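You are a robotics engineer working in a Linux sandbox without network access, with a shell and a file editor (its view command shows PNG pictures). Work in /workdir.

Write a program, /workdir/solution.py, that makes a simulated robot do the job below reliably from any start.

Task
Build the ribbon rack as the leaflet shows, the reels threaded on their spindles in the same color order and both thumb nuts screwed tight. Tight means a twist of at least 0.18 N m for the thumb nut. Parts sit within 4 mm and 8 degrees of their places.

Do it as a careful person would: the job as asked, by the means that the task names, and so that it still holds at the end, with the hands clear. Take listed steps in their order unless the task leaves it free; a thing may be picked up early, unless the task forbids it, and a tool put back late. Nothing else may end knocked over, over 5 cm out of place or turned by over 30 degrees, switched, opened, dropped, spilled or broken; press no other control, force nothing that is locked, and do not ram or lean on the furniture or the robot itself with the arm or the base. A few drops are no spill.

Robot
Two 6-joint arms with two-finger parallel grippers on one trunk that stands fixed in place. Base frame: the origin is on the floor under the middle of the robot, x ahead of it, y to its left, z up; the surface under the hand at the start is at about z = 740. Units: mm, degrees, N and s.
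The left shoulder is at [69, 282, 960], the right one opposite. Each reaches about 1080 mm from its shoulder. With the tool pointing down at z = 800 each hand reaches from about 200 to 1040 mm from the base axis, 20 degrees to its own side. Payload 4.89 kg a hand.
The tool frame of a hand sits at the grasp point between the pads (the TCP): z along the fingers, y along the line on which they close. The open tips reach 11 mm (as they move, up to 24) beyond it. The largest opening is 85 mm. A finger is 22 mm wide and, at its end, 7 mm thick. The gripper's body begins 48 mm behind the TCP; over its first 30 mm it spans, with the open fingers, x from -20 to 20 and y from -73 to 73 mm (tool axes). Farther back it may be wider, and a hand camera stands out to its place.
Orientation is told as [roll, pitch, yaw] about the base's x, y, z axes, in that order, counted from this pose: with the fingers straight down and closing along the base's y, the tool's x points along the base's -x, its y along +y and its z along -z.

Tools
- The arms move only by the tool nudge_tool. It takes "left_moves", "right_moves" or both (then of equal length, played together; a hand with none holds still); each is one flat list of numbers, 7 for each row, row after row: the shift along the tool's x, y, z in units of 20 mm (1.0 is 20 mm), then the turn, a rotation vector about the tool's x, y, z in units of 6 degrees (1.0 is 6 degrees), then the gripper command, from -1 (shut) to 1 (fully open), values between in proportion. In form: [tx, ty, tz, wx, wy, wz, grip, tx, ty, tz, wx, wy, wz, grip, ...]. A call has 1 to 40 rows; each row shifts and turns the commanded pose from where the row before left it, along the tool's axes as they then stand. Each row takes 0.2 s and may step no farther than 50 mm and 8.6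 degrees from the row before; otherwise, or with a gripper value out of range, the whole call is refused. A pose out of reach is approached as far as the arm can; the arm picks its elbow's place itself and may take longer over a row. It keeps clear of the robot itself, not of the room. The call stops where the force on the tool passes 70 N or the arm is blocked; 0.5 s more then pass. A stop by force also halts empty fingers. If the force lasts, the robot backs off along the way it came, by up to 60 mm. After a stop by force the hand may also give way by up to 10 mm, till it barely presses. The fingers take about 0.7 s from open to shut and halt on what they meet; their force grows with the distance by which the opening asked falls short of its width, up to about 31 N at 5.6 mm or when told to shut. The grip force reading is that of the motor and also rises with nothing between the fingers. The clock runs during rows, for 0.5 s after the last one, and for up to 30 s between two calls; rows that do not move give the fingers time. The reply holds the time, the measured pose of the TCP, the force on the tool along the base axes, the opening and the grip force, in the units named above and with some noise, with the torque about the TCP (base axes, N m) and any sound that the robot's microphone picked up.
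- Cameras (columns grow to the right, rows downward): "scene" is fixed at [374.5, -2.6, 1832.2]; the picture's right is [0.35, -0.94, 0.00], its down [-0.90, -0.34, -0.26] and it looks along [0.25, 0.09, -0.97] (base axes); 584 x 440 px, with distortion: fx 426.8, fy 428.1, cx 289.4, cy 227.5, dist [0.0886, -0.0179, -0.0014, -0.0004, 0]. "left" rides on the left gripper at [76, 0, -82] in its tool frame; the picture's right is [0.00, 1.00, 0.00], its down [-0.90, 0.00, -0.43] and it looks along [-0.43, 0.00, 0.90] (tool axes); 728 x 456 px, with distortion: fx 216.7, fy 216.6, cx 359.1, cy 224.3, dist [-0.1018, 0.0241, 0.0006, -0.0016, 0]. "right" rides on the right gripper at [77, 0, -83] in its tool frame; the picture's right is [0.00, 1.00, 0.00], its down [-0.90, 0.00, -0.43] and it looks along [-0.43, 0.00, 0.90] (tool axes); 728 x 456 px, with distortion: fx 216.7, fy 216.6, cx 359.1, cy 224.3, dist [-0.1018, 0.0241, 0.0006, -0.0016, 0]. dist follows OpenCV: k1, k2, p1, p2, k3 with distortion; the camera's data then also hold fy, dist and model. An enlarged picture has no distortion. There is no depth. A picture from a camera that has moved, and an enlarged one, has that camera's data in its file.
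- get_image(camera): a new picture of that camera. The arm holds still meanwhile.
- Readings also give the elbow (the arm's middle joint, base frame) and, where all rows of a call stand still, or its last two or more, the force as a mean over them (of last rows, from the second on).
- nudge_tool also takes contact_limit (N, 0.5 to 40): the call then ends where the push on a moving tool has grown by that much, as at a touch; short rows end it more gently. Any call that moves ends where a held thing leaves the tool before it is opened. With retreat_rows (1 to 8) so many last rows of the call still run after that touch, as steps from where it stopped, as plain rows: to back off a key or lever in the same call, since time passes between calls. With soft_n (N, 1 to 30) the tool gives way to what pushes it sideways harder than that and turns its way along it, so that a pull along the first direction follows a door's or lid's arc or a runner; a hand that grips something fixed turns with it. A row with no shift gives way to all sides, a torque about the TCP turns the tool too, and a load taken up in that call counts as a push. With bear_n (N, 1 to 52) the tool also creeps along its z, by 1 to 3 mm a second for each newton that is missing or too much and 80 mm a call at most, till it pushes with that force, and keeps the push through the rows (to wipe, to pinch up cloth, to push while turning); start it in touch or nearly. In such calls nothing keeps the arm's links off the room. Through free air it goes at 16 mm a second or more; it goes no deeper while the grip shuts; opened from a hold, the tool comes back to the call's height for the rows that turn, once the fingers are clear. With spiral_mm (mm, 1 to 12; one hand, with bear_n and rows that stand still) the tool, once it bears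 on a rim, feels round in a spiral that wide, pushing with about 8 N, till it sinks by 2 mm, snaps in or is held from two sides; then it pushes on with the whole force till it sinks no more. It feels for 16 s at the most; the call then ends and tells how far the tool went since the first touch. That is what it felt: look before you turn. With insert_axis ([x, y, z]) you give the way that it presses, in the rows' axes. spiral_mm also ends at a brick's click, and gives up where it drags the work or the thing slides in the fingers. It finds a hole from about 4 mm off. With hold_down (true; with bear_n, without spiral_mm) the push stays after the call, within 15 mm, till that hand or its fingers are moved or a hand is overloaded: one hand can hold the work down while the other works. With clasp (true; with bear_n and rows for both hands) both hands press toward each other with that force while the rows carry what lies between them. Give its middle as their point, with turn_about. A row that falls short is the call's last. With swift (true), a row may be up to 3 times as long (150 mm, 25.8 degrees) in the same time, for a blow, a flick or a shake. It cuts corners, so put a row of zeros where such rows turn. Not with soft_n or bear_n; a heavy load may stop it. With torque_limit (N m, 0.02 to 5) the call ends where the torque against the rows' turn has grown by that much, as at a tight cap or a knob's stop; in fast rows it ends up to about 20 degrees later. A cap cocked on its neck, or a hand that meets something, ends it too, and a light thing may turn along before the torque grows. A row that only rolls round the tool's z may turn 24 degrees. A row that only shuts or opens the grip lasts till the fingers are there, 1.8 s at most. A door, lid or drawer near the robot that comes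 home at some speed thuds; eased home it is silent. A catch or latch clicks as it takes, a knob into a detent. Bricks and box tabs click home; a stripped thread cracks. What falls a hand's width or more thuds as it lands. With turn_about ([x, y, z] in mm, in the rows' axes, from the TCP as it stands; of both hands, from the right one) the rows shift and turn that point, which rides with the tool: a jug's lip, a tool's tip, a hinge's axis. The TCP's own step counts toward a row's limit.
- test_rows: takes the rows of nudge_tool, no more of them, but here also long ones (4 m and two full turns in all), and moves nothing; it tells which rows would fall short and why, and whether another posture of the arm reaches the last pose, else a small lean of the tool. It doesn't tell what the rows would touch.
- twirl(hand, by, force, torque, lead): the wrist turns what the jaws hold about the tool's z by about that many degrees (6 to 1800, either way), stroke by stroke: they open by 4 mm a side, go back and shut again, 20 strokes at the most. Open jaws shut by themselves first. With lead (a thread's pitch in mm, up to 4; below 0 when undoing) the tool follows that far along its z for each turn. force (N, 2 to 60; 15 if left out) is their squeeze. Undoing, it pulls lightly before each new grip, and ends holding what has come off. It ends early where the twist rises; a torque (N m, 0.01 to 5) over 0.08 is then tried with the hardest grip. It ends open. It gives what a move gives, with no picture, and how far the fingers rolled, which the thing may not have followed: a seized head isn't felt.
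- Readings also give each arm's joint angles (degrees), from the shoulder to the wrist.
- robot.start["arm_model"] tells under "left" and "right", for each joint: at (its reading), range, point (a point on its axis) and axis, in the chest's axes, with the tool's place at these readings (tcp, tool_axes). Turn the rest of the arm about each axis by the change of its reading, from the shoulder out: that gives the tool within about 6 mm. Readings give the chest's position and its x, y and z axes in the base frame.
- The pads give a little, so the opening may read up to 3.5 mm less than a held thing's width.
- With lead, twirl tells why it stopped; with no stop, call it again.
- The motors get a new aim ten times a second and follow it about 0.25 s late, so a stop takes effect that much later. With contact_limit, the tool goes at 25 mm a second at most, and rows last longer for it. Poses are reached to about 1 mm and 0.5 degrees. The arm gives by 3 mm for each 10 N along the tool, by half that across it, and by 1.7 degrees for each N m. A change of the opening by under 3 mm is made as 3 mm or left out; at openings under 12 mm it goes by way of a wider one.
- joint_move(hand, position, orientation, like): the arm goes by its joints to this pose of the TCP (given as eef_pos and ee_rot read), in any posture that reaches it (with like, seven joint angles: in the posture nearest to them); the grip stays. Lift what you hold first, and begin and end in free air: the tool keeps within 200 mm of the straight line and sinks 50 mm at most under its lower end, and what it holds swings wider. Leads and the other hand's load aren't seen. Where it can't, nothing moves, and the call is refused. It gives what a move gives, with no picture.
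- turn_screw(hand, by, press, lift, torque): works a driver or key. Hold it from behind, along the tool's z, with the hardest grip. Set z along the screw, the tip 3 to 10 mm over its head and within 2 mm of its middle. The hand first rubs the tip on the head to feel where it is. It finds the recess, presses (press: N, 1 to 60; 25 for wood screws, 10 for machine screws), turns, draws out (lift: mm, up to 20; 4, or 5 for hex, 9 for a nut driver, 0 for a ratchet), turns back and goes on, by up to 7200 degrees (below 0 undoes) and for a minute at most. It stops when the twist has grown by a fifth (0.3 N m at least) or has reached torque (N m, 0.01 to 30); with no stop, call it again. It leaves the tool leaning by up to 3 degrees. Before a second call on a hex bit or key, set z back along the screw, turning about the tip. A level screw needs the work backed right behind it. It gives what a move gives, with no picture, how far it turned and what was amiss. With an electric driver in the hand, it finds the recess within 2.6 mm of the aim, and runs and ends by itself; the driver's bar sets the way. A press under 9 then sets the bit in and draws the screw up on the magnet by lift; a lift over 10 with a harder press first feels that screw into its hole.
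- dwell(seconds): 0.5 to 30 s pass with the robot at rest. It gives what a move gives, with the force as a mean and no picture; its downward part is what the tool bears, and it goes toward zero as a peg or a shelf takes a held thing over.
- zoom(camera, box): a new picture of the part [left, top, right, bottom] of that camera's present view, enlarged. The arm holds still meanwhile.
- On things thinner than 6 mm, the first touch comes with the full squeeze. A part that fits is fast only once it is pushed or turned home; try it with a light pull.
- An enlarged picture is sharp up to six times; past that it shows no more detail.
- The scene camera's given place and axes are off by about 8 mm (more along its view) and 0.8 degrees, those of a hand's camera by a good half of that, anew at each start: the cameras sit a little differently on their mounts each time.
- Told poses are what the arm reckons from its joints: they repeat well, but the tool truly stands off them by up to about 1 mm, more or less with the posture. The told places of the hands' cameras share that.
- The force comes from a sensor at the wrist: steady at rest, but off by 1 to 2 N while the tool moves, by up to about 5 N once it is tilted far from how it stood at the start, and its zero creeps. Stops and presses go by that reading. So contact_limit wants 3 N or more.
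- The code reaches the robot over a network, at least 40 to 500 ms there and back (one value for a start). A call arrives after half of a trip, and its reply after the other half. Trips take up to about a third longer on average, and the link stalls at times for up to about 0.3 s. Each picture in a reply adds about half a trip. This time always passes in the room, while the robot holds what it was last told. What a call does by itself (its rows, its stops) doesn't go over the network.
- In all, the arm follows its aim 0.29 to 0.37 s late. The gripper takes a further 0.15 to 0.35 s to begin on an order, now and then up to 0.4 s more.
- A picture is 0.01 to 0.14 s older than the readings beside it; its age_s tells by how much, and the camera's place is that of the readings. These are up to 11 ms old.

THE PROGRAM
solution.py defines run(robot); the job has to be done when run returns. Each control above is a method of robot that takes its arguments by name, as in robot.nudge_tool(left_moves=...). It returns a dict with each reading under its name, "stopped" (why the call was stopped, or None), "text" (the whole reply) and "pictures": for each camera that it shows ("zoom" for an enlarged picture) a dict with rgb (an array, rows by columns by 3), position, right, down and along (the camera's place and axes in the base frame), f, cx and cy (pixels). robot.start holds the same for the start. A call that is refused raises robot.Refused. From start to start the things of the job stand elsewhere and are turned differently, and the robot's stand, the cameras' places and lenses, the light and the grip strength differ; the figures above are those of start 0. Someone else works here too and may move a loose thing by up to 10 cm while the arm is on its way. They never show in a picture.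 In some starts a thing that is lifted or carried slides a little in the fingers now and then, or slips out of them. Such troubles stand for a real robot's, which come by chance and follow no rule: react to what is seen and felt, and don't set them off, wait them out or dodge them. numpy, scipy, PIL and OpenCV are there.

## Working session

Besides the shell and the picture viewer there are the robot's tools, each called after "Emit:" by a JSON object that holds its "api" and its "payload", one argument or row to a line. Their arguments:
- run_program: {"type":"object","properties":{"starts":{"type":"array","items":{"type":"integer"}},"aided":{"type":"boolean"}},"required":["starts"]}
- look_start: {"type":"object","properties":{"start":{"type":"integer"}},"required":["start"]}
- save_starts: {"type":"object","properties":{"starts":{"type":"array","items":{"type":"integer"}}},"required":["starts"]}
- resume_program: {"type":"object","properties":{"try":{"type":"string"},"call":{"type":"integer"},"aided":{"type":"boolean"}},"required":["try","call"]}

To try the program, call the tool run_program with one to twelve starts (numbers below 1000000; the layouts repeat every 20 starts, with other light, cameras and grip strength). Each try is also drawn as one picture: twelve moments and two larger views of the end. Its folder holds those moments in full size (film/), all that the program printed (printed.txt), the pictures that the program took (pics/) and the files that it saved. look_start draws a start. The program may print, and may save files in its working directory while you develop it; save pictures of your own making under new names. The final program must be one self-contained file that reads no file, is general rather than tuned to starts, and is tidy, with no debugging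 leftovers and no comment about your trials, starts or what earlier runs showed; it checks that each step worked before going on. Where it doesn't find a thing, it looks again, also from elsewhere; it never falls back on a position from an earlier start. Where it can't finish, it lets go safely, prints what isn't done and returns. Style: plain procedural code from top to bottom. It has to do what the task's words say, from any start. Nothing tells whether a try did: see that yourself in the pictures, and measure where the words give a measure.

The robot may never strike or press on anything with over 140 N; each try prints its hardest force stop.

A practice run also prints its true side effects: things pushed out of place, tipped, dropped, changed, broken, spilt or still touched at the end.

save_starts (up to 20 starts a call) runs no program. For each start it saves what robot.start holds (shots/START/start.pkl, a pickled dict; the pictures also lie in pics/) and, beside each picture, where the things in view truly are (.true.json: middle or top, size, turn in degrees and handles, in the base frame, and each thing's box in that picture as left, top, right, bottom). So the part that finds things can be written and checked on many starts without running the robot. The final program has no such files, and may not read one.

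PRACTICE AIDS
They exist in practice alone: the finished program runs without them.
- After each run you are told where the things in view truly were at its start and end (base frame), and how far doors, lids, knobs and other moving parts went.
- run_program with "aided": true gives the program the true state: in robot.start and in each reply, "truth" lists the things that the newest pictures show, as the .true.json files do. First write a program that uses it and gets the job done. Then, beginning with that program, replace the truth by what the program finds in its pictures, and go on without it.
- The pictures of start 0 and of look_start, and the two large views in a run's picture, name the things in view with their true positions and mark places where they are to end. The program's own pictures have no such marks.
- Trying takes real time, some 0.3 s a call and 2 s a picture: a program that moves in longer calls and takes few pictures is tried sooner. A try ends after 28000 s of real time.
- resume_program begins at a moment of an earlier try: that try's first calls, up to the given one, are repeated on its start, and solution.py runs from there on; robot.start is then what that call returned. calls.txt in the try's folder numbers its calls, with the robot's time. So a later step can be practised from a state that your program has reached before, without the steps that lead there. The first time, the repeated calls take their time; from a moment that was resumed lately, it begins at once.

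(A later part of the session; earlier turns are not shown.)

```bash
cd /workdir && cat src/50_survey.py
```

```text
# ---------------------------------------------------------------- finding the things

def leanings(hand, point):
    """Ever larger turns about the point, that bring a hand over it toward its shoulder or off the wall."""
    outward = unit((point - world["shoulder"][hand]) * [1, 1, 0])
    return [about(point, lean * np.cross(way, (0, 0, 1))) for lean in range(0, 56, 4)
            for way in (outward, (0, -1, 0), unit(outward - (0, 1, 0)))]


def viewpoint(hand, point, away, yaw=0.0, pitch=0.0, slant=10.0, tilt=(0, 0, 0)):
    """A pose over all the things to look at the point from; it leans as far as the arm's reach asks."""
    for leaning in leanings(hand, point):
        for more in range(0, 200, 10):
            pose = leaning @ about(point, tilt) @ looking_at(point, away + more, yaw, pitch, slant)
            if pose[2, 3] > world["mat"] + 130:
                if reachable(hand, pose):
                    return pose
                break
    raise Setback(f"the {hand} hand cannot look at {np.round(point)}")


def park(hand):
    """Takes the hand out of the other one's way."""
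    goal = hand_pose((430, SIGN[hand] * 390, world["mat"] + 240))
    if distance(world["aim"][hand], goal) > 5:
        travel(hand, goal, world["mat"] + 170)


def seek_base(view, height, centre, size, yaws):
    """The best place (score, pose) for the base, which an uncalibrated camera may show well off its height."""
    hits = [hit for off in range(-24, 25, 8)
            for hit in search(view, SHAPES["base"], np.eye(4), height + off, centre, size, yaws)[:1]]
    return max(hits, key=lambda hit: hit[0], default=(0, None))


def spot_base():
    """The rough pose of the base, from the first pictures or else from new ones."""
    views, top = list(world["lens"].values()), world["mat"] + 22
    for place in (None, (650, 100), (650, -150), (500, 0), (800, 0), (650, 350), (650, -400)):
        if place:
            hand = "left" if place[1] >= 0 else "right"
            park(OTHER[hand])
            travel(hand, viewpoint(hand, (*place, world["mat"]), 400), world["mat"] + 240)
            views = [take_picture(hand)]
        yaws = np.arange(-180, 180, 3) if place else np.arange(-20, 21, 2)
        score, pose = max((seek_base(view, top, view["tool"][:2, 3] + (80, 0), 400, yaws) for view in views),
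                          key=lambda hit: hit[0])
        if score > (0.5 if place else 0.58):
            return shift(z=top - pose[2, 3]) @ pose
    raise Setback("the base is nowhere to be seen")


def calibrate(hand, base):
    """Finds how the hand's camera truly sits, from views of the base. Returns the base's pose."""
    shape = SHAPES["base"]
    corners = [corner for corner, _ in shape["lines"][:4]]
    world["correction"][hand] = np.eye(4)
    views, seen = [], []
    for away, yaw, pitch in ((330, 0, 8), (230, 0, -22), (240, -80, 20), (225, 0, 12), (240, 80, 20), (235, 80, -15)):
        travel(hand, viewpoint(hand, base[:3, 3], away, SIGN[hand] * yaw, pitch), base[2, 3] + 120)
        view = close_up(hand, apply(base, corners), 20)
        score, pose = seek_base(view, base[2, 3], base[:2, 3], 180, yaw_of(base) + np.arange(-4, 5))
        if score:
            pose, share = fit([view], shape, pose, (4, 4, 8, 0.5, 0.5, 1), 8)
            pose, share = fit([view], shape, pose, (2, 2, 2, 0.5, 0.5, 0.5), 3)
            if share > 0.7:
                views.append(view)
                seen.append(pose)
    if len(views) < 5:
        raise Setback(f"the {hand} camera did not see the base well")

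    def arrange(q):
        pose = base @ frame(q[6:9], (0, 0, q[9]))
        return [(view, shape, view["pose"] @ inverse(view["pose"] @ frame(q[:3], q[3:6])) @ pose) for view in views]

    def misfit(q):
        return np.ravel([apply(entry[2], corners) - apply(fitted, corners) for entry, fitted in zip(arrange(q), seen)])

    rough = least_squares(misfit, np.zeros(10)).x
    fine, hits = solve(lambda q: arrange(rough + q), [2, 2, 3, 0.4, 0.4, 0.4, 2, 2, 2, 0.5], 3)
    if np.concatenate(hits).mean() < 0.8:
        raise Setback(f"the views of the {hand} camera do not agree")
    q = rough + fine
    world["correction"][hand] = frame(q[:3], q[3:6])
    return base @ frame(q[6:9], (0, 0, q[9]))


def gap_to(shape, pose, points):
    """The distance from the nearest of the points to the shape's solids (below zero inside)."""
    points = apply(inverse(pose), points)
    beyond = [np.maximum(low - points, points - high) for low, high in shape["boxes"]]
    for axis, centre, radius, half in shape["rods"]:
        offset = points - centre
        beyond.append(np.stack([np.linalg.norm(np.delete(offset, axis, 1), axis=1) - radius,
                                np.abs(offset[:, axis]) - half], 1))
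    return min((np.linalg.norm(np.maximum(b, 0), axis=1) + np.minimum(b.max(1), 0)).min() for b in beyond)


def core_points(shape):
    """A few points well inside the shape's solids."""
    points = [low + k * (high - low) for low, high in shape["boxes"] for k in (0.3, 0.5, 0.7)]
    for axis, centre, radius, half in shape["rods"]:
        size = np.where(np.arange(3) == axis, half, radius)
        points += [centre + 0.6 * size * way for way in np.vstack([np.eye(3), -np.eye(3)])]
    return np.array(points)


def hull_points(shape):
    """The corners of boxes round the shape's solids."""
    boxes = list(shape["boxes"])
    for axis, centre, radius, half in shape["rods"] + [(*ring, 0) for ring in shape["rings"]]:
        size = np.where(np.arange(3) == axis, half, radius)
        boxes.append((centre - size, centre + size))
    return np.array([np.where(corner, low, high) for low, high in boxes for corner in np.ndindex(2, 2, 2)])


def rack_parts():
    """Shapes and poses of the base and of what is built onto it."""
    return [piece for kind, place, reels in [("base", np.eye(4), {}), *world["built"].values()]
            for piece in pieces(kind, world["base"] @ place, reels)]


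def pieces(kind, pose, reels):
    """Shapes and poses of a part and of the reels (colour: the x of its middle) that hang on it."""
    return [(SHAPES[kind], pose)] + [(SHAPES["reel"], shift(z=-1.5) @ pose @ shift(x + 11) @ spin(y=90))
                                     for x in reels.values()]


def held_parts(*hands):
    """Shapes and poses of what these hands hold."""
    return [piece for hand, part in world["held"].items() if part and hand in hands
            for piece in pieces(part["kind"], read_pose(hand) @ part["grip"], part["reels"])]


def threaded():
    """The colours of the reels that hang on a spindle, in the rack or in a hand."""
    loads = [reels for _, _, reels in world["built"].values()]
    loads += [part["reels"] for part in world["held"].values() if part]
    return [colour for reels in loads for colour in reels]


def over_base(point):
    return gap_to(SHAPES["base"], world["base"], [(*point[:2], world["base"][2, 3])]) < 15


def on_rack(point):
    return over_base(point) and point[2] > world["base"][2, 3]


def in_rack(points, depth):
    """Whether any of the points lies that deep inside a part of the rack."""
    return any(gap_to(shape, place, points) < -depth for shape, place in rack_parts())


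def outside_rack(kind, pose):
    """Whether such a part could be at this pose without being one that is built in, or inside one."""
    return not in_rack(apply(pose, core_points(SHAPES[kind])), 2) and all(
        distance(place, pose) > 15 for shape, place in rack_parts() if shape is SHAPES[kind])


def in_holder(thing):
    """Whether a thing stands in the holder that it came in."""
    pose = thing["pose"]
    return (thing["kind"] in HOLDERS and pose[2, 2] > 0.9 and pose[2, 3] > world["mat"] + 13
            and distance(pose, world["base"]) > 130)


def ribbon_misfit(views, pose):
    """How far a reel's ring is from each ribbon colour, by the light it takes from the reel's least glaring white."""
    seen = [(colour_at(view, pose, circle(10.5)), colour_at(view, pose, circle(20))) for view in views]
    seen = [pair for pair in seen if pair[0] is not None and pair[1] is not None]
    if not seen:
        return None
    white, ring = min(seen, key=lambda pair: max(pair[0].max(), 235))
    taken = 1 - (ring + 1) / (white + 1)
    return {name: np.hypot(np.linalg.norm(unit(taken) - unit(1 - np.array(colour))),
                           0.4 * (np.linalg.norm(taken) - np.linalg.norm(1 - np.array(colour))))
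            for name, colour in RIBBONS.items()}


def looks_like(kind, view, pose):
    """Whether the colours at this pose suit such a part, or are too washed out to tell."""
    along = np.linspace(-1, 1, 9)[:, None] * [1, 0, 0]
    body = core_points(SHAPES[kind])
    probes = {"reel": (circle(10.5), circle(20)), "hoop": (35 * along,) * 2,
              "nut": (circle(8.5, -4.7), circle(0.8, -14 * (pose[2, 2] < 0))),
              "spindle": (np.vstack([30 * along + (50, 0, 0), 30 * along - (50, 0, 0)]), 10 * along)}
    first, second = (colour_at(view, pose, points) for points in probes.get(kind, (body, body)))
    if first is None or second is None:
        return False
    if second.min() > WASHED_OUT or kind not in ("reel", "nut") and second.max() > 248:
        return True
    red, yellow = tint(view, first)
    if kind == "reel" and pose[2, 2] < 0.5:
        before, ribbon, after = (colour_at(view, shift(z=26) @ pose, 5 * along + (x, 0, -11)) for x in (-42, 0, 42))
        return all(beside is not None and np.abs(np.log((beside + 8) / (ribbon + 8))).max() > 0.25
                   for beside in (before, after)) if ribbon is not None else False
    if kind == "reel":
        return (first / (second + 1)).max() > 1.06
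    if kind == "nut":
        return red + yellow > 0.7 or (abs(pose[2, 2]) > 0.5 and first.sum() > 1.1 * second.sum())
    if kind == "spindle":
        return first[1] > 1.15 * second[1] and tint(view, second).sum() > 0.25
    if kind == "keeper":
        return red > 0.1 and red > 0.7 * yellow
    return red + yellow > (0.3 if kind == "hoop" else 0.15)


def shows_face(view, pose):
    """Whether the view shows a reel's face at this pose: a white ring all round inside a coloured one."""
    cosine = unit(apply(inverse(pose), view["pose"][:3, 3]) + (0, 0, 11))[2]
    white, ring = (sample(view, project(view, apply(pose, circle(radius, -22 * (cosine < 0))))[None])[0].min(1)
                   for radius in (10.5, 20))
    return abs(cosine) > 0.25 and np.percentile(white, 25) > 1.08 * np.percentile(ring, 75)


def over_mat(view, points):
    """The share of these points under which the view shows the mat's colour."""
    colours = sample(view, project(view, points * [1, 1, 0] + [0, 0, world["mat"]])[None])[0]
    return np.mean(tint(view, colours).sum(1) < 0.25)


def in_own_axes(attitude, spread):
    """Turns a spread along some axes into one along the axes of a thing that has this attitude among them."""
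    return np.sqrt(np.square(np.reshape(spread, (2, 3))) @ attitude[:3, :3] ** 2).ravel()


def settle(views, shape, pose, blockers):
    """Fits a shape that rests on the mat, on the table beside it or on something else, level or leaning.

    Returns the share of its outline that fits, less a doubt about odd ways to rest, its pose and that pose's spread."""
    hull = apply(pose, hull_points(shape)) - pose[:3, 3]
    on_mat = over_mat(views[0], pose[:3, 3] + hull + 9 * unit(hull * [1, 1, 0])) > 0.8
    sight, stereo = unit(pose[:3, 3] - views[0]["pose"][:3, 3]), len(views) > 1
    level, leaning, steep = (in_own_axes(spin(z=-yaw_of(pose)) @ pose, spread) for spread in (LEVEL, LEANING, STEEP))
    trials = [(0, level, 0)] + [(8, level, 0.02), (4, leaning, 0.07)] * (stereo or not on_mat)
    trials += [(-3, leaning, 0.1), (-12, leaning, 0.1)] + [(sink, steep, 0.1) for sink in (-10, 8)] * stereo
    if 0.1 < abs(pose[2, 2]) < 0.9:
        trials = [(sink, leaning, 0.07) for sink in (0, 5, -5)]
    best = (0, None, None)
    for sink, spread, doubt in trials:
        if best[0] < (0.88 if sink > 0 or stereo else 0.7) - doubt:
            fitted = frame(sight * sink / -sight[2]) @ pose
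            if spread is steep:
                for reach in (14, 8):
                    fitted, _ = fit(views, shape, fitted, steep, reach, blockers)
                spread = leaning
            fitted, share = fit(views, shape, fitted, spread, 4, blockers)
            best = max(best, (share - doubt, fitted, spread), key=lambda trial: trial[0])
    for _ in range(2 * (stereo and best[0] > 0.5 and (best[2] is leaning or best[0] < 0.8))):
        fitted, share = fit(views, shape, best[1], 2 * leaning, 4, blockers)
        best = max(best, (share - 0.07, fitted, leaning), key=lambda trial: trial[0])
    return best


def out_of_sight(view, shape, pose):
    """The share of a shape's outline that lies behind the rack or outside the view."""
    points = apply(pose, outline(shape, apply(inverse(pose), view["pose"][:3, 3]), 3.0)[0])
    return np.mean(behind(view, points, rack_parts(), 0.8) | ~in_picture(view, project(view, points), 3))


def candidates(view, kind, stance, floor, centre, size):
    """The likeliest places (score, pose) of such a part in this stance on a floor, within the square."""
    attitude, height, band, yaws = stance
    shape = SHAPES[kind]
    count = 1 if band < 2 else int(np.ceil(size / 60))
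    steps = (2 * np.arange(count) + 1 - count) * size / count
    hits = [hit for x in steps for y in steps for hit in search(
        view, shape, attitude, floor + height, centre[:2] + (x, y), size / count + 30 * (count > 1), yaws, band)]
    hits = [(score, pose) for score, pose in sorted(hits, key=lambda hit: -hit[0])
            if score > 0.4 and looks_like(kind, view, pose) and outside_rack(kind, pose)
            and (floor == world["mat"] or over_base(apply(pose, core_points(shape).mean(0))))]
    return [hit for hit in hits if hit[0] > 0.5 * hits[0][0]][:10 if kind == "reel" and band < 2 else 4]


def detect(views, kind, centre, size, as_delivered=False):
    """The things of this kind that the views show within the square around the centre, the surest first."""
    view, base, found = views[0], world["base"][:3, 3], []
    areas = [(world["mat"], centre, size)]
    if not as_delivered and np.abs(centre[:2] - base[:2]).max() < size + 80:
        floors = (base[2], base[2] + RACK_HEIGHT) if world["built"] else (base[2],)
        areas += [(floor, centre, size) if size < 130 else (floor, base, 130) for floor in floors]
    for stance in STANCES[kind][:1 if as_delivered else None]:
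        for score, pose in (hit for area in areas for hit in candidates(view, kind, stance, *area)):
            share, pose, spread = settle(views, SHAPES[kind], pose, rack_parts())
            if share < 0.35 or not outside_rack(kind, pose):
                continue
            faced = kind == "reel" and any(shows_face(each, pose) for each in views)
            share += 0.12 * faced - 0.6 * max(out_of_sight(view, SHAPES[kind], pose) - 0.2, 0)
            if share > 0.47 and (faced or kind != "reel" or pose[2, 2] > 0.6):
                slant = np.hypot(*unit(pose[:3, 3] - view["pose"][:3, 3])[:2])
                found.append({"kind": kind, "pose": pose, "spread": spread, "share": share, "reels": {},
                              "score": (score + 3 * share) / 4 - 0.1 * slant, "views": views[:2 * len(views) - 2],
                              "misfit": ribbon_misfit(views, pose) if kind == "reel" and pose[2, 2] > 0.6 else None})
    return sorted(found, key=lambda thing: -thing["score"])


def overlap(thing, other):
    return any(gap_to(SHAPES[a["kind"]], a["pose"], apply(b["pose"], core_points(SHAPES[b["kind"]]))) < 2
               for a, b in ((thing, other), (other, thing)))


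def remember(found):
    """Adds things to those that lie about; one gives way to a surer one of its kind, or a much surer other one."""
    kept = []
    for thing in sorted(world["things"] + found, key=lambda thing: -thing["score"]):
        rivals = [other for other in kept if other["kind"] == thing["kind"] or other["score"] > thing["score"] + 0.12]
        if thing["score"] > 0.5 and not any(overlap(thing, other) for other in rivals):
            kept.append(thing)
    world["things"] = kept


def survey(hand, spot, kinds, as_delivered=False):
    """Looks down on this spot (from the base's middle) for things of these kinds."""
    point = world["base"][:3, 3] + (*spot, -22)
    make_room(hand, point)
    travel(hand, viewpoint(hand, point, 320, 0, 10), world["mat"] + 150)
    view = take_picture(hand)
    found = [thing for kind in kinds for thing in detect([view], kind, point + (-30, 0, 0), 250, as_delivered)]
    # Only a setback can have left a loose part on the rack.
    remember([thing for thing in found if world["retrying"] or not on_rack(middle_of(thing))])


def make_room(hand, point):
    """Sends the other hand aside if it is near the point."""
    other = OTHER[hand]
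    pose = world["aim"][other]
    short = 290 - SIGN[other] * (pose[1, 3] - point[1])
    if short > 0 and not world["held"][other]:
        park(other)
        pose = world["aim"][other]
        short = 290 - SIGN[other] * (pose[1, 3] - point[1])
    aside = [shift(y=SIGN[other] * way) @ pose for way in np.arange(short, 0, -20)]
    aside = [pose for pose in aside if reachable(other, pose)]
    if aside:
        move(other, aside[0], step=30)


def on_rim(thing):
    return thing["kind"] in ("reel", "nut") and abs(thing["pose"][2, 2]) < 0.71


def middle_of(thing):
    return apply(thing["pose"], hull_points(SHAPES[thing["kind"]]).mean(0))


def tries_at(thing):
    """How often a look at this thing's place has come to nothing since the last part was gripped."""
    return sum(np.linalg.norm(place - middle_of(thing)) < 20 for place in world["tried"])


def likeliest(kind, colour, least=0.0):
    """The known thing that most likely is the part asked for, or None; one that has fallen goes before its twin."""
    things = [thing for thing in world["things"] if thing["kind"] == kind and tries_at(thing) < 3]
    if colour:
        lying = [thing for thing in things if thing["misfit"]]
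        wanted = [name for name in RIBBONS if name not in threaded()]
        costs = np.array([[thing["misfit"][name] - thing["score"] for name in wanted] for thing in lying])
        pairs = zip(*linear_sum_assignment(costs.reshape(len(lying), len(wanted))))
        things = [lying[i] for i, j in pairs if wanted[j] == colour] or [t for t in things if not t["misfit"]]

    def promise(thing):
        fallen = any(np.linalg.norm(place - middle_of(thing)) < 130 for place in world["fallen"])
        return thing["score"] - 0.1 * on_rim(thing) - 0.08 * tries_at(thing) + 0.3 * (fallen and not in_holder(thing))

    return max((thing for thing in things if promise(thing) > least), key=promise, default=None)


def forget(thing):
    world["things"] = [other for other in world["things"] if other is not thing]


def examine(hand, thing):
    """A close look at a thing, from above and from across it, and from elsewhere on another try.

    Returns the thing as it is, or None if it is not there."""
    kind, along, tries = thing["kind"], thing["pose"][:3, 0], tries_at(thing)
    hull = apply(thing["pose"], hull_points(SHAPES[kind]))
    point, size = hull.mean(0), np.ptp(hull, axis=0).max()
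    heading = arm_state(hand, hand_pose(point))[0] + 40 * SIGN[hand] * (tries == 2)
    inward = np.sign(np.cross(along, (0, 0, 1)) @ (np.array([0, 0.5 * world["shoulder"][hand][1], 0]) - point))
    forget(thing)
    world["tried"].append(point)
    make_room(hand, point)
    views = []
    for tilt in ((28, -20, 36)[tries] * inward * along, (0, 0, 0)):
        travel(hand, viewpoint(hand, point, 140 + 0.5 * size, heading, 8, 5, tilt), world["mat"] + 135)
        views.insert(0, close_up(hand, hull, 18 + 8 * tries))
    found = []
    for order in (views, views[::-1]):
        if not found or found[0]["share"] < 0.95:
            found += [other for other in detect(order, kind, point, 25 + 0.5 * size)
                      if other["share"] > 0.72 - 0.03 * tries and np.linalg.norm((middle_of(other) - point)[:2]) < 22]
            found = sorted(found, key=lambda other: -other["share"])[:1]
    if not found or on_rim(found[0]) and abs(found[0]["pose"][:3, 0] @ along) < 0.7:
        remember(found or detect([take_picture(hand)], kind, point, 150))
        return None
    if not on_rim(found[0]):
        world["tried"].pop()
    world["things"] = [other for other in world["things"] if not overlap(other, found[0])] + found
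    return found[0]


def room_at(points, spared):
    """The distance from these points to the nearest thing but the spared one."""
    parts = [(SHAPES[thing["kind"]], thing["pose"]) for thing in world["things"]
             if thing is not spared and thing["score"] > 0.65] + world["holders"] + rack_parts()
    low = points[points[:, 2] < max(world["mat"] + 115, points[0, 2] + 1)]
    return min([gap_to(*part, low) for part in parts if np.linalg.norm(part[1][:3, 3] - low[0]) < 250], default=99)


def locate(kind, colour, choose_hand):
    """Finds a part that lies ready to be gripped, and looks at it closely. Returns the hand that looked and it.

    It tries the places that it knows, then surveys the table spot by spot, and at last tries the doubtful places."""
    left_free = not world["held"]["left"]
    surveys = [(spot, 0.62, 3) for spot in SEARCH_SPOTS if left_free or spot[1] <= 200]
    for spot, least, looks in [(None, 0.5, 6), *surveys, (None, 0.35, 10)]:
        if spot:
            survey("left" if left_free and spot[1] > -60 else "right", spot, [kind])
        for _ in range(looks):
            known = likeliest(kind, colour, least)
            if not known:
                break
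            hand = choose_hand(middle_of(known))
            thing = examine(hand, known)
            if thing and on_rim(thing):
                lay_flat(hand, thing)
            elif thing and (not colour or thing is likeliest(kind, colour)):
                return hand, thing
    world["tried"] = []
    raise Setback(f"no {colour + ' ' if colour else ''}{kind} was found", weight=4)


def find_base(hand, yaw=0.0):
    """Measures the base anew, from above, with whatever the hand holds."""
    shape = SHAPES["base"]
    corners = [corner for corner, _ in shape["lines"][:4]]
    for _ in range(3):
        base = world["base"]
        point = apply(base, (-10, 0, 0))
        make_room(hand, point)
        pose = viewpoint(hand, point, 265, yaw_of(base) + yaw, 0, 2 if world["held"][hand] else 10)
        travel(hand, pose, world["mat"] + 185, step=30)
        view = close_up(hand, apply(base, corners), 12)
        blockers = rack_parts()[1:] + held_parts(hand)
        base, share = fit([view], shape, base, (2, 2, 0.7, 0, 0, 0.7), 5, blockers)
        if share > 0.72:
            world["base"] = base
            return view
        hits = search(take_picture(hand), shape, np.eye(4), base[2, 3], base[:2, 3], 290,
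                      yaw_of(base) + np.arange(-60, 61, 2))
        if hits:
            world["base"] = hits[0][1]
    raise Setback("the base cannot be made out")
```

```bash
cd /workdir && cat src/dbg.py build.sh sm.sh nutlog.py; cat src/20_shapes.py
```

```text
# ======== debug wrappers (development only)
import pickle, sys, time, traceback
np.set_printoptions(precision=2,suppress=True,linewidth=200)
LOG=open('log.txt','w'); META=[]; NC=[0]; T0=time.time()
def log(*a):
    print(f"[{NC[0]} {world.get('reading',{}).get('t',0):.0f}s]",*a,file=LOG); LOG.flush()
def P6(T): return np.r_[T[:3,3],turn_of(T)]
_command=command
def command(name,**k):
    NC[0]+=1
    if NC[0]>LIMIT or NS[0]>MAXSET: raise RuntimeError('dev limit')
    r=_command(name,**k)
    if name not in('zoom','get_image','dwell'):
        extra=[l for l in r['text'].split('\n') if not l.startswith(('t:','left_','right_','chest','left joints','right joints'))]
        h=k.get('hand') or ('left' if 'left_moves' in k else 'right')
        opts={a:b for a,b in k.items() if not a.endswith('_moves')}
        if (extra or r.get('stopped') or opts) and h+'_eef_pos' in r: log('  call',name,h,opts,r[h+'_eef_pos'],'F',r[h+'_ft_force'],'M',r[h+'_moment'],'gap',r[h+'_finger_gap'],'|',' / '.join(extra).replace('the force on the tool changed by as much as was asked','touch').replace('; the commanded pose is now the measured one','')[:400])
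    return r
_make_view=make_view
def make_view(hand,picture):
    v=_make_view(hand,picture); v['n']=NC[0]
    META.append(('view',NC[0],{k:x for k,x in v.items() if k not in('image','blockers')},read_gap(hand)))
    return v
_fit=fit
def fit(views,shape,pose,*a,**k):
    P,s=_fit(views,shape,pose,*a,**k)
    name=[n for n,x in SHAPES.items() if x is shape]
    META.append(('fit',[v['n'] for v in views],name[0] if name else shape,pose,P,s,a))
    return P,s
_run=run
def run(robot):
    try: _run(robot)
    except Exception:
        log(traceback.format_exc()); print(traceback.format_exc()[-100:])
    finally:
        log('real time',time.time()-T0); checkpoint('end')
        pickle.dump(META,open('meta.pkl','wb'))
        pickle.dump(slim(world),open('world.pkl','wb'))
LIMIT=1200; MAXSET=12; NS=[0]; RESUME=None; STOP=None; SKIP=(); CK=[-1]
_begin=begin
def begin(robot):
    if RESUME: world['robot']=robot
    else: _begin(robot)
def slim(x):
    if isinstance(x,dict): return {k:(v[:,:,:0] if k=='image' else slim(v)) for k,v in x.items() if k not in('robot','pictures')}
    if isinstance(x,list): return [slim(v) for v in x]
    return x
def checkpoint(name):
    w=slim(world); w['NC']=NC[0]; w['things']=[dict(t,views=[]) for t in w['things']]
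    pickle.dump(w,open(f'ck{name}.pkl','wb'))
_persist=persist
def persist(step,*a):
    CK[0]+=1; k=CK[0]
    if step.__name__ in('back_off','clear_away'): return _persist(step,*a)
    if RESUME and k==0:
        w=pickle.load(open(f'/workdir/{RESUME[0]}/ck{RESUME[1]}.pkl','rb')); NC[0]=w.pop('NC'); world.update(w)
        for t in world['things']: t.setdefault('views',[]); t.setdefault('reels',{})
        for n,(a,b,c) in world['built'].items():
            if a=='side': b[2,3]=54
        world.setdefault('fence',world['base'][1,3]-ELBOW_ROOM); world.setdefault('offered',{}); world.update(blocked=[],tried=[],fallen=[])
        if len(RESUME)>2:
            world['reading']=world['robot'].start; world['aim']={h:read_pose(h) for h in HANDS}; world['opening']={h:85. for h in HANDS}; NC[0]=RESUME[2]
            for k_,x,y in RESUME[3:]: world['things'].append({'kind':k_,'pose':frame((x,y,760)),'views':[],'score':1.0,'reels':{},'misfit':None})
    if (RESUME and k<RESUME[1]) or k in SKIP or (STOP and k>=STOP): return None
    log('=== step',k,step.__name__,a); checkpoint(k)
    return _persist(step,*a)
_Setback=Setback
class Setback(_Setback):
    def __init__(s,m,weight=1): log('SETBACK',m); NS[0]+=1+7*('was found' in m); super().__init__(m,weight)
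def wrap(name,fmt):
    f=globals()[name]
    def g(*a,**k):
        r=f(*a,**k); log(name,*fmt(r,*a)); return r
    g.__name__=name; globals()[name]=g
_lag=lag
def lag(hand):
    r=_lag(hand)
    if r>2.5 and world.get('lagn')!=NC[0]: world['lagn']=NC[0]; log('LAG',hand,round(r,1),P6(world['aim'][hand]@spin(y=180)),P6(read_pose(hand)@spin(y=180)))
    return r
_fit_held=fit_held
def fit_held(views,part,pose,*a):
    r=_fit_held(views,part,pose,*a)
    META.append(('fit',[v['n'] for v in views],part['kind'],pose,r[1],r[0],a[:2],r[2]))
    return r
def lastshare(): return round(float([m for m in META if m[0]=='fit'][-1][5]),2)
def th(t): return f"{t['kind']}{'/'+min(t['misfit'],key=t['misfit'].get) if t.get('misfit') else ''}@{t['pose'][0,3]:.0f},{t['pose'][1,3]:.0f},{t['pose'][2,3]:.0f} t{np.degrees(np.arccos(min(1,t['pose'][2,2]))):.0f} {t['score']:.2f}"
wrap('calibrate',lambda r,h,b:(h,P6(world['correction'][h]),P6(r)))
wrap('prepare',lambda r:([th(t) for t in world['things']]))
wrap('examine',lambda r,h,t:(h,th(t),'->',r and (th(r),round(float(r['share']),2),*terr(t['kind'],r['pose']),*[round(float(x),2) for x in sorted((r['misfit'] or {}).values())[:2]])))
wrap('survey',lambda r,h,s,k,*a:(h,s,[th(t) for t in world['things'] if t['kind'] in k] if len(k)==1 else ''))
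wrap('passing_place',lambda r,*a:(P6(r[0]),P6(r[1]))); wrap('choose_grip',lambda r,h,t,g,o:(len(g),r[0] is not None and P6(r[0]@spin(y=180)),'room',round(r[1],1))); wrap('landed',lambda r,n:(n,r)); wrap('lay_flat',lambda r,h,t:(h,)); wrap('feel_round',lambda r,*a:(round(r,1),)); wrap('hand_over',lambda r,*a:(r,)); wrap('put_down',lambda r,h:(h,))
wrap('pick',lambda r,h,t,*a:(h,th(t),P6(t['pose']),'gap',read_gap(h),'share',lastshare()))
wrap('measure_held',lambda r,h,*a:(h,world['held'][h]['kind'],P6(spin(y=180)@inverse(read_pose(h))@r),lastshare(),*terr(world['held'][h]['kind'],r),*[f"{c[:3]}{x:.1f}" for c,x in world['held'][h]['seen'].items()]))
wrap('line_up',lambda r,h,t,*a:(h,'err',r[:3,3]-t[:3,3],turn_of(r@inverse(t))))
wrap('lower',lambda r,*a:('high',round(r,2)))
wrap('find_base',lambda r,*a:(P6(world['base']),lastshare()))
wrap('sight_part',lambda r,h,k,pl,*a:(k,P6(inverse(pl)@inverse(world['base'])@r['pose']),round(float(r['score']),2),*terr(k,r['pose']),*[f'{x:.1f}' for x in r['reels'].values()]))

TRUTH={}; NAMES={'base':'rack base','side':'slotted side','spindle':'spindle','reel':'ribbon reel','keeper':'keeper strip','nut':'thumb nut','hoop':'guide hoop'}
MID={'base':(0,0,-11),'side':(0,0,-26.5),'spindle':(0,0,0),'reel':(0,0,-11),'keeper':(0,0,-7.75),'nut':(0,0,-7),'hoop':(0,0,-23.5)}
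_command2=command
def command(name,**k):
    r=_command2(name,**k)
    if r.get('truth') is not None and r.get('pictures'): TRUTH['now']=r['truth']; META.append(('truth',NC[0],r['truth']))
    return r
def terr(kind,pose):
    t=TRUTH.get('now') or []
    if kind=='stud': return ()
    if isinstance(t,dict): t=t.get('things') or [x for v in t.values() for x in (v['things'] if isinstance(v,dict) else v)]
    c=[apply(pose,MID[kind])-x['centre'] for x in t if x['name']==NAMES[kind]]
    return ('TE',str(min(c,key=np.linalg.norm).round(1))) if c else ()

DROP={}; DR={}; SEED=0
_play=play; _rows_for=rows_for
def rows_for(hand,poses):
    r=_rows_for(hand,poses)
    if DR.pop('now',None):
        x=r[hand+'_moves']; g=min(1,(read_gap(hand)+14)/42.5-1)
        for k in range(max(0,len(poses)-3),len(poses)): x[7*k+6]=g
    return r
def play(hand,poses,**o):
    part=world['held'][hand]
    if DROP and part and not o and len(poses)>3 and part['kind'] in DROP:
        rng=DR.setdefault('rng',np.random.default_rng(int(abs(world['base'][0,3])*1000)+SEED))
        p,lo,hi=DROP[part['kind']]; key=(part['kind'],CK[0],len(threaded()) if part['kind']=='reel' else 0)
        if key not in DR: DR[key]=rng.integers(lo,hi) if rng.random()<p else 1e9
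        k=DR[key]; DR[key]-=len(poses)
        if k<len(poses):
            DR[key]=1e9; k=int(min(max(k,0)+4,40)); DR['now']=1; log('FORCED DROP',part['kind'],list(part['reels']))
            gap,part['gap']=part['gap'],0; _play(hand,poses[:k]); part['gap']=gap
            log('  dropped at',read_pose(hand)[:3,3]-world['base'][:3,3]); _play(hand,[world['aim'][hand]]); _play(hand,[world['aim'][hand]]*3)
    return _play(hand,poses,**o)
_feel=feel
def feel(hand,goal,limit,step=4.0):
    r=_feel(hand,goal,limit,step)
    if step==1.6: log('PUSH short',round(r,1),'F',world['reading']['left_ft_force'])
    return r
def reel_truth():
    t=TRUTH.get('now') or []
    if isinstance(t,dict): t=t.get('things') or [x for v in t.values() for x in (v['things'] if isinstance(v,dict) else v)]
    sp=[np.array(x['centre']) for x in t if x['name']=='spindle' and x['centre'][2]>830]
    return sorted(round(float(np.linalg.norm((np.array(x['centre'])-sp[0])[:2])),1) for x in t if sp and x['name']=='ribbon reel' and x['centre'][2]>830)
wrap('line_up',lambda r,h,*a:('true reels',reel_truth()) if world['held'][h]['kind']=='spindle' else ())
#!/bin/bash
# build.sh ["extra python line"]: development build with debug wrappers, e.g. "RESUME=('runs/x',3);STOP=4"
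cd /workdir; cat src/[0-8]*.py src/90_run.py src/dbg.py > solution.py; echo "$1" >> solution.py; python3 -m py_compile solution.py
#!/bin/bash
# sm.sh n: short summary of the last n runs
for d in $(ls -d /workdir/runs/* | tail -${1:-1}); do echo "## $d $(grep -c 'LAG' $d/log.txt) lags $(grep 'real time' $d/log.txt)"; python3 /workdir/sm.py $d; done
import glob,re,numpy as np,sys
rows=[]
for f in sorted(glob.glob('/workdir/runs/04[5-8]*/log.txt')+glob.glob('/workdir/runs/05*/log.txt')):
    L=open(f).read().split('\n')
    for i,l in enumerate(L):
        if "{'contact_limit': 3}" in l:
            pos=lambda l:np.array(re.search(r"\} \[(.*?)\] F",l).group(1).split(','),float)
            mh=lambda l:np.array(re.search(r'measure_held \w+ nut \[(.*?)\]',l).group(1).split(),float)
            pre=[x for x in L[i-8:i] if 'measure_held' in x and ' nut ' in x][-1]
            base=[x for x in L[:i] if 'find_base' in x][-1]; bz=float(re.search(r'find_base \[(.*?)\]',base).group(1).split()[2])+77
            j=i+1; seq=[]
            while j<len(L) and 'twirl' not in L[j] and '=== step' not in L[j] and 'SETBACK' not in L[j]: seq.append(L[j]); j+=1
            h=float(re.search(r'lower high (\S+)',' '.join(seq)).group(1))
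            rolls=[x for x in seq if "{'bear_n': 3}" in x]; post=[x for x in seq if 'measure_held' in x]
            tw=[]
            while j<len(L) and '=== step' not in L[j]:
                m=re.search(r'fingers rolled: ([\d.]+)',L[j]); j+=1
                if m: tw.append(float(m.group(1)))
            if not post or len(rolls)<2: continue
            p0,p1,p2=pos(l),pos(rolls[0]),pos(rolls[1]); a,b=mh(pre),mh(post[0])
            rows.append((h,p0[2]+a[2]-bz,p1[2]-p0[2],p1[2]+b[2]-bz,b[0]-a[0],b[2]-a[2],p2[2]-p1[2],sum(tw),a[0],f.split('/')[3]))
rows.sort()
print('h, z0, dz_roll, z_after, creepx, creepz, dz_cw, twirl, x0')
for r in rows: print(' '.join(f'{x:6.1f}' for x in r[:-1]),r[-1])


# ---------------------------------------------------------------- the shapes of the kit's parts

def make_shape(boxes=(), rods=(), lines=(), rings=(), wires=(), spacing=2.0, round_about=None):
    """Solids (boxes: two corners; rods: axis, centre, radius, half length) and the edges that show on them
    (lines: two ends; rings: axis, centre, radius; wires, which show their flanks: two ends, radius)."""
    rods = [(axis, np.array(centre, float), radius, half) for axis, centre, radius, half in rods]
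    flanked = [(centre - half * np.eye(3)[axis], centre + half * np.eye(3)[axis], radius)
               for axis, centre, radius, half in rods]
    return {"boxes": [(np.minimum(a, b).astype(float), np.maximum(a, b).astype(float)) for a, b in boxes],
            "rods": rods, "wires": flanked + list(wires),
            "lines": [(np.array(a, float), np.array(b, float)) for a, b in lines],
            "rings": [(axis, np.array(centre, float), radius) for axis, centre, radius in rings],
            "spacing": spacing, "free": np.array([True] * 3 + [axis != round_about for axis in range(3)])}


def rectangle(x0, x1, y0, y1, z):
    corners = [(x0, y0, z), (x1, y0, z), (x1, y1, z), (x0, y1, z)]
    return list(zip(corners, corners[1:] + corners[:1]))


def uprights(x0, x1, y0, y1, z0, z1):
    return [((x, y, z0), (x, y, z1)) for x in (x0, x1) for y in (y0, y1)]


def gripper_shape(gap):
    """The gripper at this opening, in its tool frame."""
    half, tip = gap / 2, tip_depth(gap)
    boxes = [((-20, -40, -80), (20, 40, -48)), ((-40, -45, -240), (40, 45, -78))]
    for s in (-1, 1):
        boxes += [((-11, s * half, tip - 38), (11, s * (half + 7.5), tip - 1)),
                  ((-13, s * (half + 3), tip - 48), (13, s * (half + 16), tip - 22)),
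                  ((-14, s * (half + 3), tip - 62), (14, s * (half + 30), tip - 38))]
        for k in np.linspace(0, 1, 4):
            y, z = 13 + k * (half - 5), -50 + k * (tip + 3)
            boxes.append(((-19.5, s * (y - 4), z - 10), (19.5, s * (y + 7), z + 7)))
    return make_shape(boxes)


def gripper_points(gap):
    """Points throughout the gripper and its camera."""
    camera = ((55, -24, -115), (102, 24, -68))
    points = [(x, s * (gap / 2 + y), tip_depth(gap)) for x in (-5, 0, 5) for y in (0, 7.5) for s in (-1, 1)]
    for box in gripper_shape(gap)["boxes"] + [camera]:
        points += product(*(np.linspace(low, high, min(int((high - low) / 8) + 2, 6)) for low, high in zip(*box)))
    return np.array(points)


def tip_depth(gap):
    """How far the fingertips reach beyond the TCP at this opening."""
    return -32.6 + np.sqrt(57.2 ** 2 - (gap / 2 - 5.4) ** 2)


def side_shape():
    """A slotted side, chamfered at its slots; the origin is on its top, under the stud."""
    boxes = [((-57.8, -7.9, -72), (57.8, 7.9, -24))]
    lines = rectangle(-57.8, 57.8, -7.9, 7.9, -72) + uprights(-57.8, 57.8, -7.9, 7.9, -72, 0)
    for x0, x1 in ((-57.8, -41.3), (-30.6, 30.6), (41.3, 57.8)):
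        top0, top1 = x0 + 2 * (x0 > -50), x1 - 2 * (x1 < 50)
        boxes += [((x0, -7.9, -25), (x1, 7.9, -2)), ((top0, -7.9, -3), (top1, 7.9, 0))]
        lines += rectangle(top0, top1, -7.9, 7.9, 0)
    for x0, x1 in ((-41.3, -30.6), (30.6, 41.3)):
        lines += rectangle(x0, x1, -7.9, 7.9, -2)[1::2] + uprights(x0, x1, -7.9, 7.9, -24, -2)
    return make_shape(boxes, [(2, (0, 0, 9), 2.9, 9)], lines)


def stud_shape():
    """What shows of a side's stud above the keeper strip, in the side's frame."""
    return make_shape(rods=[(2, (0, 0, 13.5), 2.9, 4)], rings=[(2, (0, 0, 18), 2.5)], spacing=0.7, round_about=2)


def keeper_shape():
    """A keeper strip with its two feet; the origin is on its top, in the hole."""
    boxes = [((-57.9, -7.9, -9), (57.9, 7.9, 0))]
    lines = rectangle(-57.9, 57.9, -7.9, 7.9, 0) + rectangle(-57.9, 57.9, -7.9, 7.9, -9)
    lines += uprights(-57.9, 57.9, -7.9, 7.9, -9, 0)
    for x0, x1 in ((-40.5, -31.5), (31.5, 40.5)):
        boxes.append(((x0, -7, -15.5), (x1, 7, -8)))
        lines += rectangle(x0, x1, -7, 7, -15.5) + uprights(x0, x1, -7, 7, -15.5, -9)
    return make_shape(boxes, lines=lines, rings=[(2, (0, 0, 0), 3.6), (2, (0, 0, -9), 3.6)])


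def spindle_shape():
    """A spindle along x, with its collar in the middle and its tapered ends."""
    rods = [(0, (0, 0, 0), 4.5, 81), (0, (0, 0, 0), 8.9, 13)]
    rings = [(0, (s * x, 0, 0), radius) for s in (-1, 1) for x, radius in ((14, 8), (86, 2.4))]
    return make_shape(rods=rods, rings=rings, round_about=0)


def hoop_shape():
    """The guide hoop; the origin is in the middle of its bar, which runs along x."""
    angles = np.radians([0, 30, 60, 90])
    bend = np.stack([40 + 8 * np.sin(angles), 0 * angles, 8 * np.cos(angles) - 8], 1)
    wires = [(a * (s, 1, 1), b * (s, 1, 1), 3) for a, b in zip(bend, bend[1:]) for s in (-1, 1)]
    rods = [(0, (0, 0, 0), 3, 40), (2, (-48, 0, -29), 3, 21), (2, (48, 0, -29), 3, 21)]
    return make_shape(rods=rods, wires=wires, spacing=1.5)


def reel_shape():
    """A reel; the origin is in the middle of one face."""
    rings = [(2, (0, 0, z), radius) for z in (0, -22) for radius in (6, 15, 25, 28)]
    return make_shape(rods=[(2, (0, 0, -11), 27.2, 11)], rings=rings, spacing=3.0, round_about=2)


def nut_shape():
    """A thumb nut; the origin is in the middle of its top, and its boss is underneath."""
    rings = [(2, (0, 0, z), radius) for z, radius in ((0, 3.8), (0, 12.4), (-9.4, 12.8), (-13.8, 7), (-14, 3.8))]
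    return make_shape(rods=[(2, (0, 0, -5), 12.7, 4.5), (2, (0, 0, -7), 6.9, 6.8)], rings=rings, spacing=1.2,
                      round_about=2)


def base_shape():
    """The base; the origin is in the middle of its top, and the hoop's holes lie toward -x."""
    lines = rectangle(-87.5, 87.5, -98, 98, 0)
    for s in (-1, 1):
        lines += rectangle(-45.1, 72.1, s * 60.5, s * 77.5, 0)
    return make_shape([((-87.5, -98, -22), (87.5, 98, 0))], lines=lines,
                      rings=[(2, (-72.5, s * 48, 0), 3.6) for s in (-1, 1)], spacing=2.0)


SHAPES = {"base": base_shape(), "side": side_shape(), "spindle": spindle_shape(), "reel": reel_shape(),
          "keeper": keeper_shape(), "nut": nut_shape(), "hoop": hoop_shape(),
          "stud": stud_shape()}
```

```bash
cd /workdir && python3 nutlog.py | awk 'NR==1 || NR%3==0 || $1>2' | cut -c1-90
```

```text
h, z0, dz_roll, z_after, creepx, creepz, dz_cw, twirl, x0
  -0.4    5.6   -2.9    6.5   -0.4    3.8   -0.9 1923.0    0.2 046_start280
  -0.3    5.7   -3.3    6.2   -0.7    3.8   -0.9 1951.0   -0.5 048_start101
  -0.2    5.8   -3.0    6.4    0.0    3.7   -1.1 1925.0   -0.1 058_start421
  -0.2    5.8   -2.6    4.3    1.9    1.1   -0.8 1922.0   -1.1 045_start268
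  -0.1    5.9   -2.7    7.6   -3.0    4.4   -1.7 1951.0   -0.6 048_start101
  -0.0    6.0   -2.1    5.7   -0.2    1.8   -0.9 1924.0   -0.1 047_start305
   0.0    6.0   -4.2    5.8    0.0    3.9   -1.3 1952.0   -0.2 047_start333
   0.0    6.0   -2.8    6.7   -1.1    3.4   -0.8 1923.0    0.2 045_start269
   0.1    6.1   -2.0    4.5    0.5    0.4   -0.9 1899.0    0.5 045_start264
   0.1    6.1   -2.8    6.9   -0.3    3.6   -0.8 1921.0    0.2 046_start290
   0.1    6.1   -1.6    7.5   -0.3    2.9   -0.7 1928.0   -0.0 058_start417
   0.2    6.2   -4.0    6.0    0.4    3.9   -0.7 2067.0   -0.2 046_start296
   0.2    6.2   -3.0    7.0   -0.4    3.8   -0.6 1902.0   -0.2 058_start413
   0.2    6.2   -1.7    7.1    0.9    2.5   -0.7 1922.0    0.1 045_start263
   0.3    6.3   -2.3    5.3    0.3    1.4   -0.5 1926.0   -0.3 047_start314
   0.4    6.4   -4.0    7.0   -1.4    4.7   -1.1 1923.0   -0.1 058_start419
   0.4    6.4   -2.8    7.9   -0.3    4.3   -0.9 1925.0   -0.6 048_start307
   0.4    6.4   -3.2    7.6   -0.8    4.4   -0.7 1975.0   -0.6 058_start423
   0.5    6.4   -2.4    4.7    1.6    0.6   -1.0 1924.0   -0.8 045_start279
   0.5    6.5   -2.9    7.5   -0.2    3.9   -0.9 1952.0   -0.6 047_start333
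   0.5    7.1   -1.5    7.3    1.7    1.7    0.5 1922.0   -0.5 048_start319
   0.6    6.6   -2.7    7.2   -0.5    3.3   -0.9 1923.0    0.7 046_start285
   0.7    6.6   -2.0    5.9    0.9    1.3   -0.8 1899.0   -0.5 045_start268
   0.7    6.8   -2.3    5.9    0.4    1.4   -0.7 1907.0    0.9 047_start314
   0.8    6.8   -4.0    7.0   -0.7    4.2   -1.0 2095.0   -0.1 048_start342
   0.8    6.7   -4.2    6.9   -1.1    4.3   -0.6 1902.0   -1.0 046_start282
   0.9    6.8   -3.2    7.2   -0.6    3.6   -0.9 1924.0    0.5 048_start104
   1.0    7.0   -4.6    6.7   -0.1    4.3   -0.9 1923.0    0.3 045_start273
   1.4    7.4   -2.2    5.9   -0.5    0.7   -0.2 1924.0   -0.4 045_start275
   2.4    8.3   -3.6    7.3    0.1    2.6   -0.6 1922.0    0.5 045_start263
   2.4    8.5   -4.9    7.1   -0.8    3.5   -1.1 1902.0   -0.7 046_start281
   2.8    8.8   -5.5    7.1   -1.3    3.8    0.1 1922.0   -0.6 058_start414
   3.2    9.2   -5.5    7.1   -1.0    3.5   -0.7 1903.0    0.1 048_start106
   3.4    9.4   -7.3    6.4   -0.6    4.3   -1.1 1925.0   -0.0 046_start294
   3.6    9.6   -5.9    7.3   -4.9    3.6   -0.6 1922.0   -2.3 058_start422
   3.7    9.7   -6.1    6.7   -4.3    3.1   -1.1 1924.0   -0.3 045_start275
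   3.8    9.8   -5.9    7.1   -0.7    3.2   -0.9 1923.0   -0.3 047_start302
   3.9   10.0   -6.6    7.1   -3.1    3.8   -0.5 1926.0   -0.5 047_start303
   4.0   10.0   -7.3    5.8   -1.9    3.1   -1.4 1926.0   -0.5 046_start281
   4.0   10.0   -6.9    7.2   -0.4    4.1   -0.6 1899.0    0.4 047_start328
   4.1   10.1   -8.0    6.7   -2.0    4.6   -1.2 1992.0    0.1 058_start423
   5.0   11.0   -7.5    4.1    0.9    0.6   -0.5 1923.0   -0.3 048_start115
   5.0   11.0   -7.5    4.8    0.9    1.3    0.0 1923.0    0.1 047_start322
   6.2   12.2   -6.2    6.6    1.4    0.6    0.1 1924.0   -1.4 058_start424
   6.2   12.7   -7.4    5.9   -0.3    0.6   -1.1 1924.0   -0.6 048_start104
   6.4   12.4   -6.9    7.3   -2.6    1.8    0.8 1922.0   -1.1 058_start414
   6.6   12.6   -7.4    6.0    0.4    0.8   -0.6 1922.0   -1.2 046_start290
   7.0   13.0   -5.4    8.2    3.0    0.6   -1.0 1924.0   -1.1 058_start418
```

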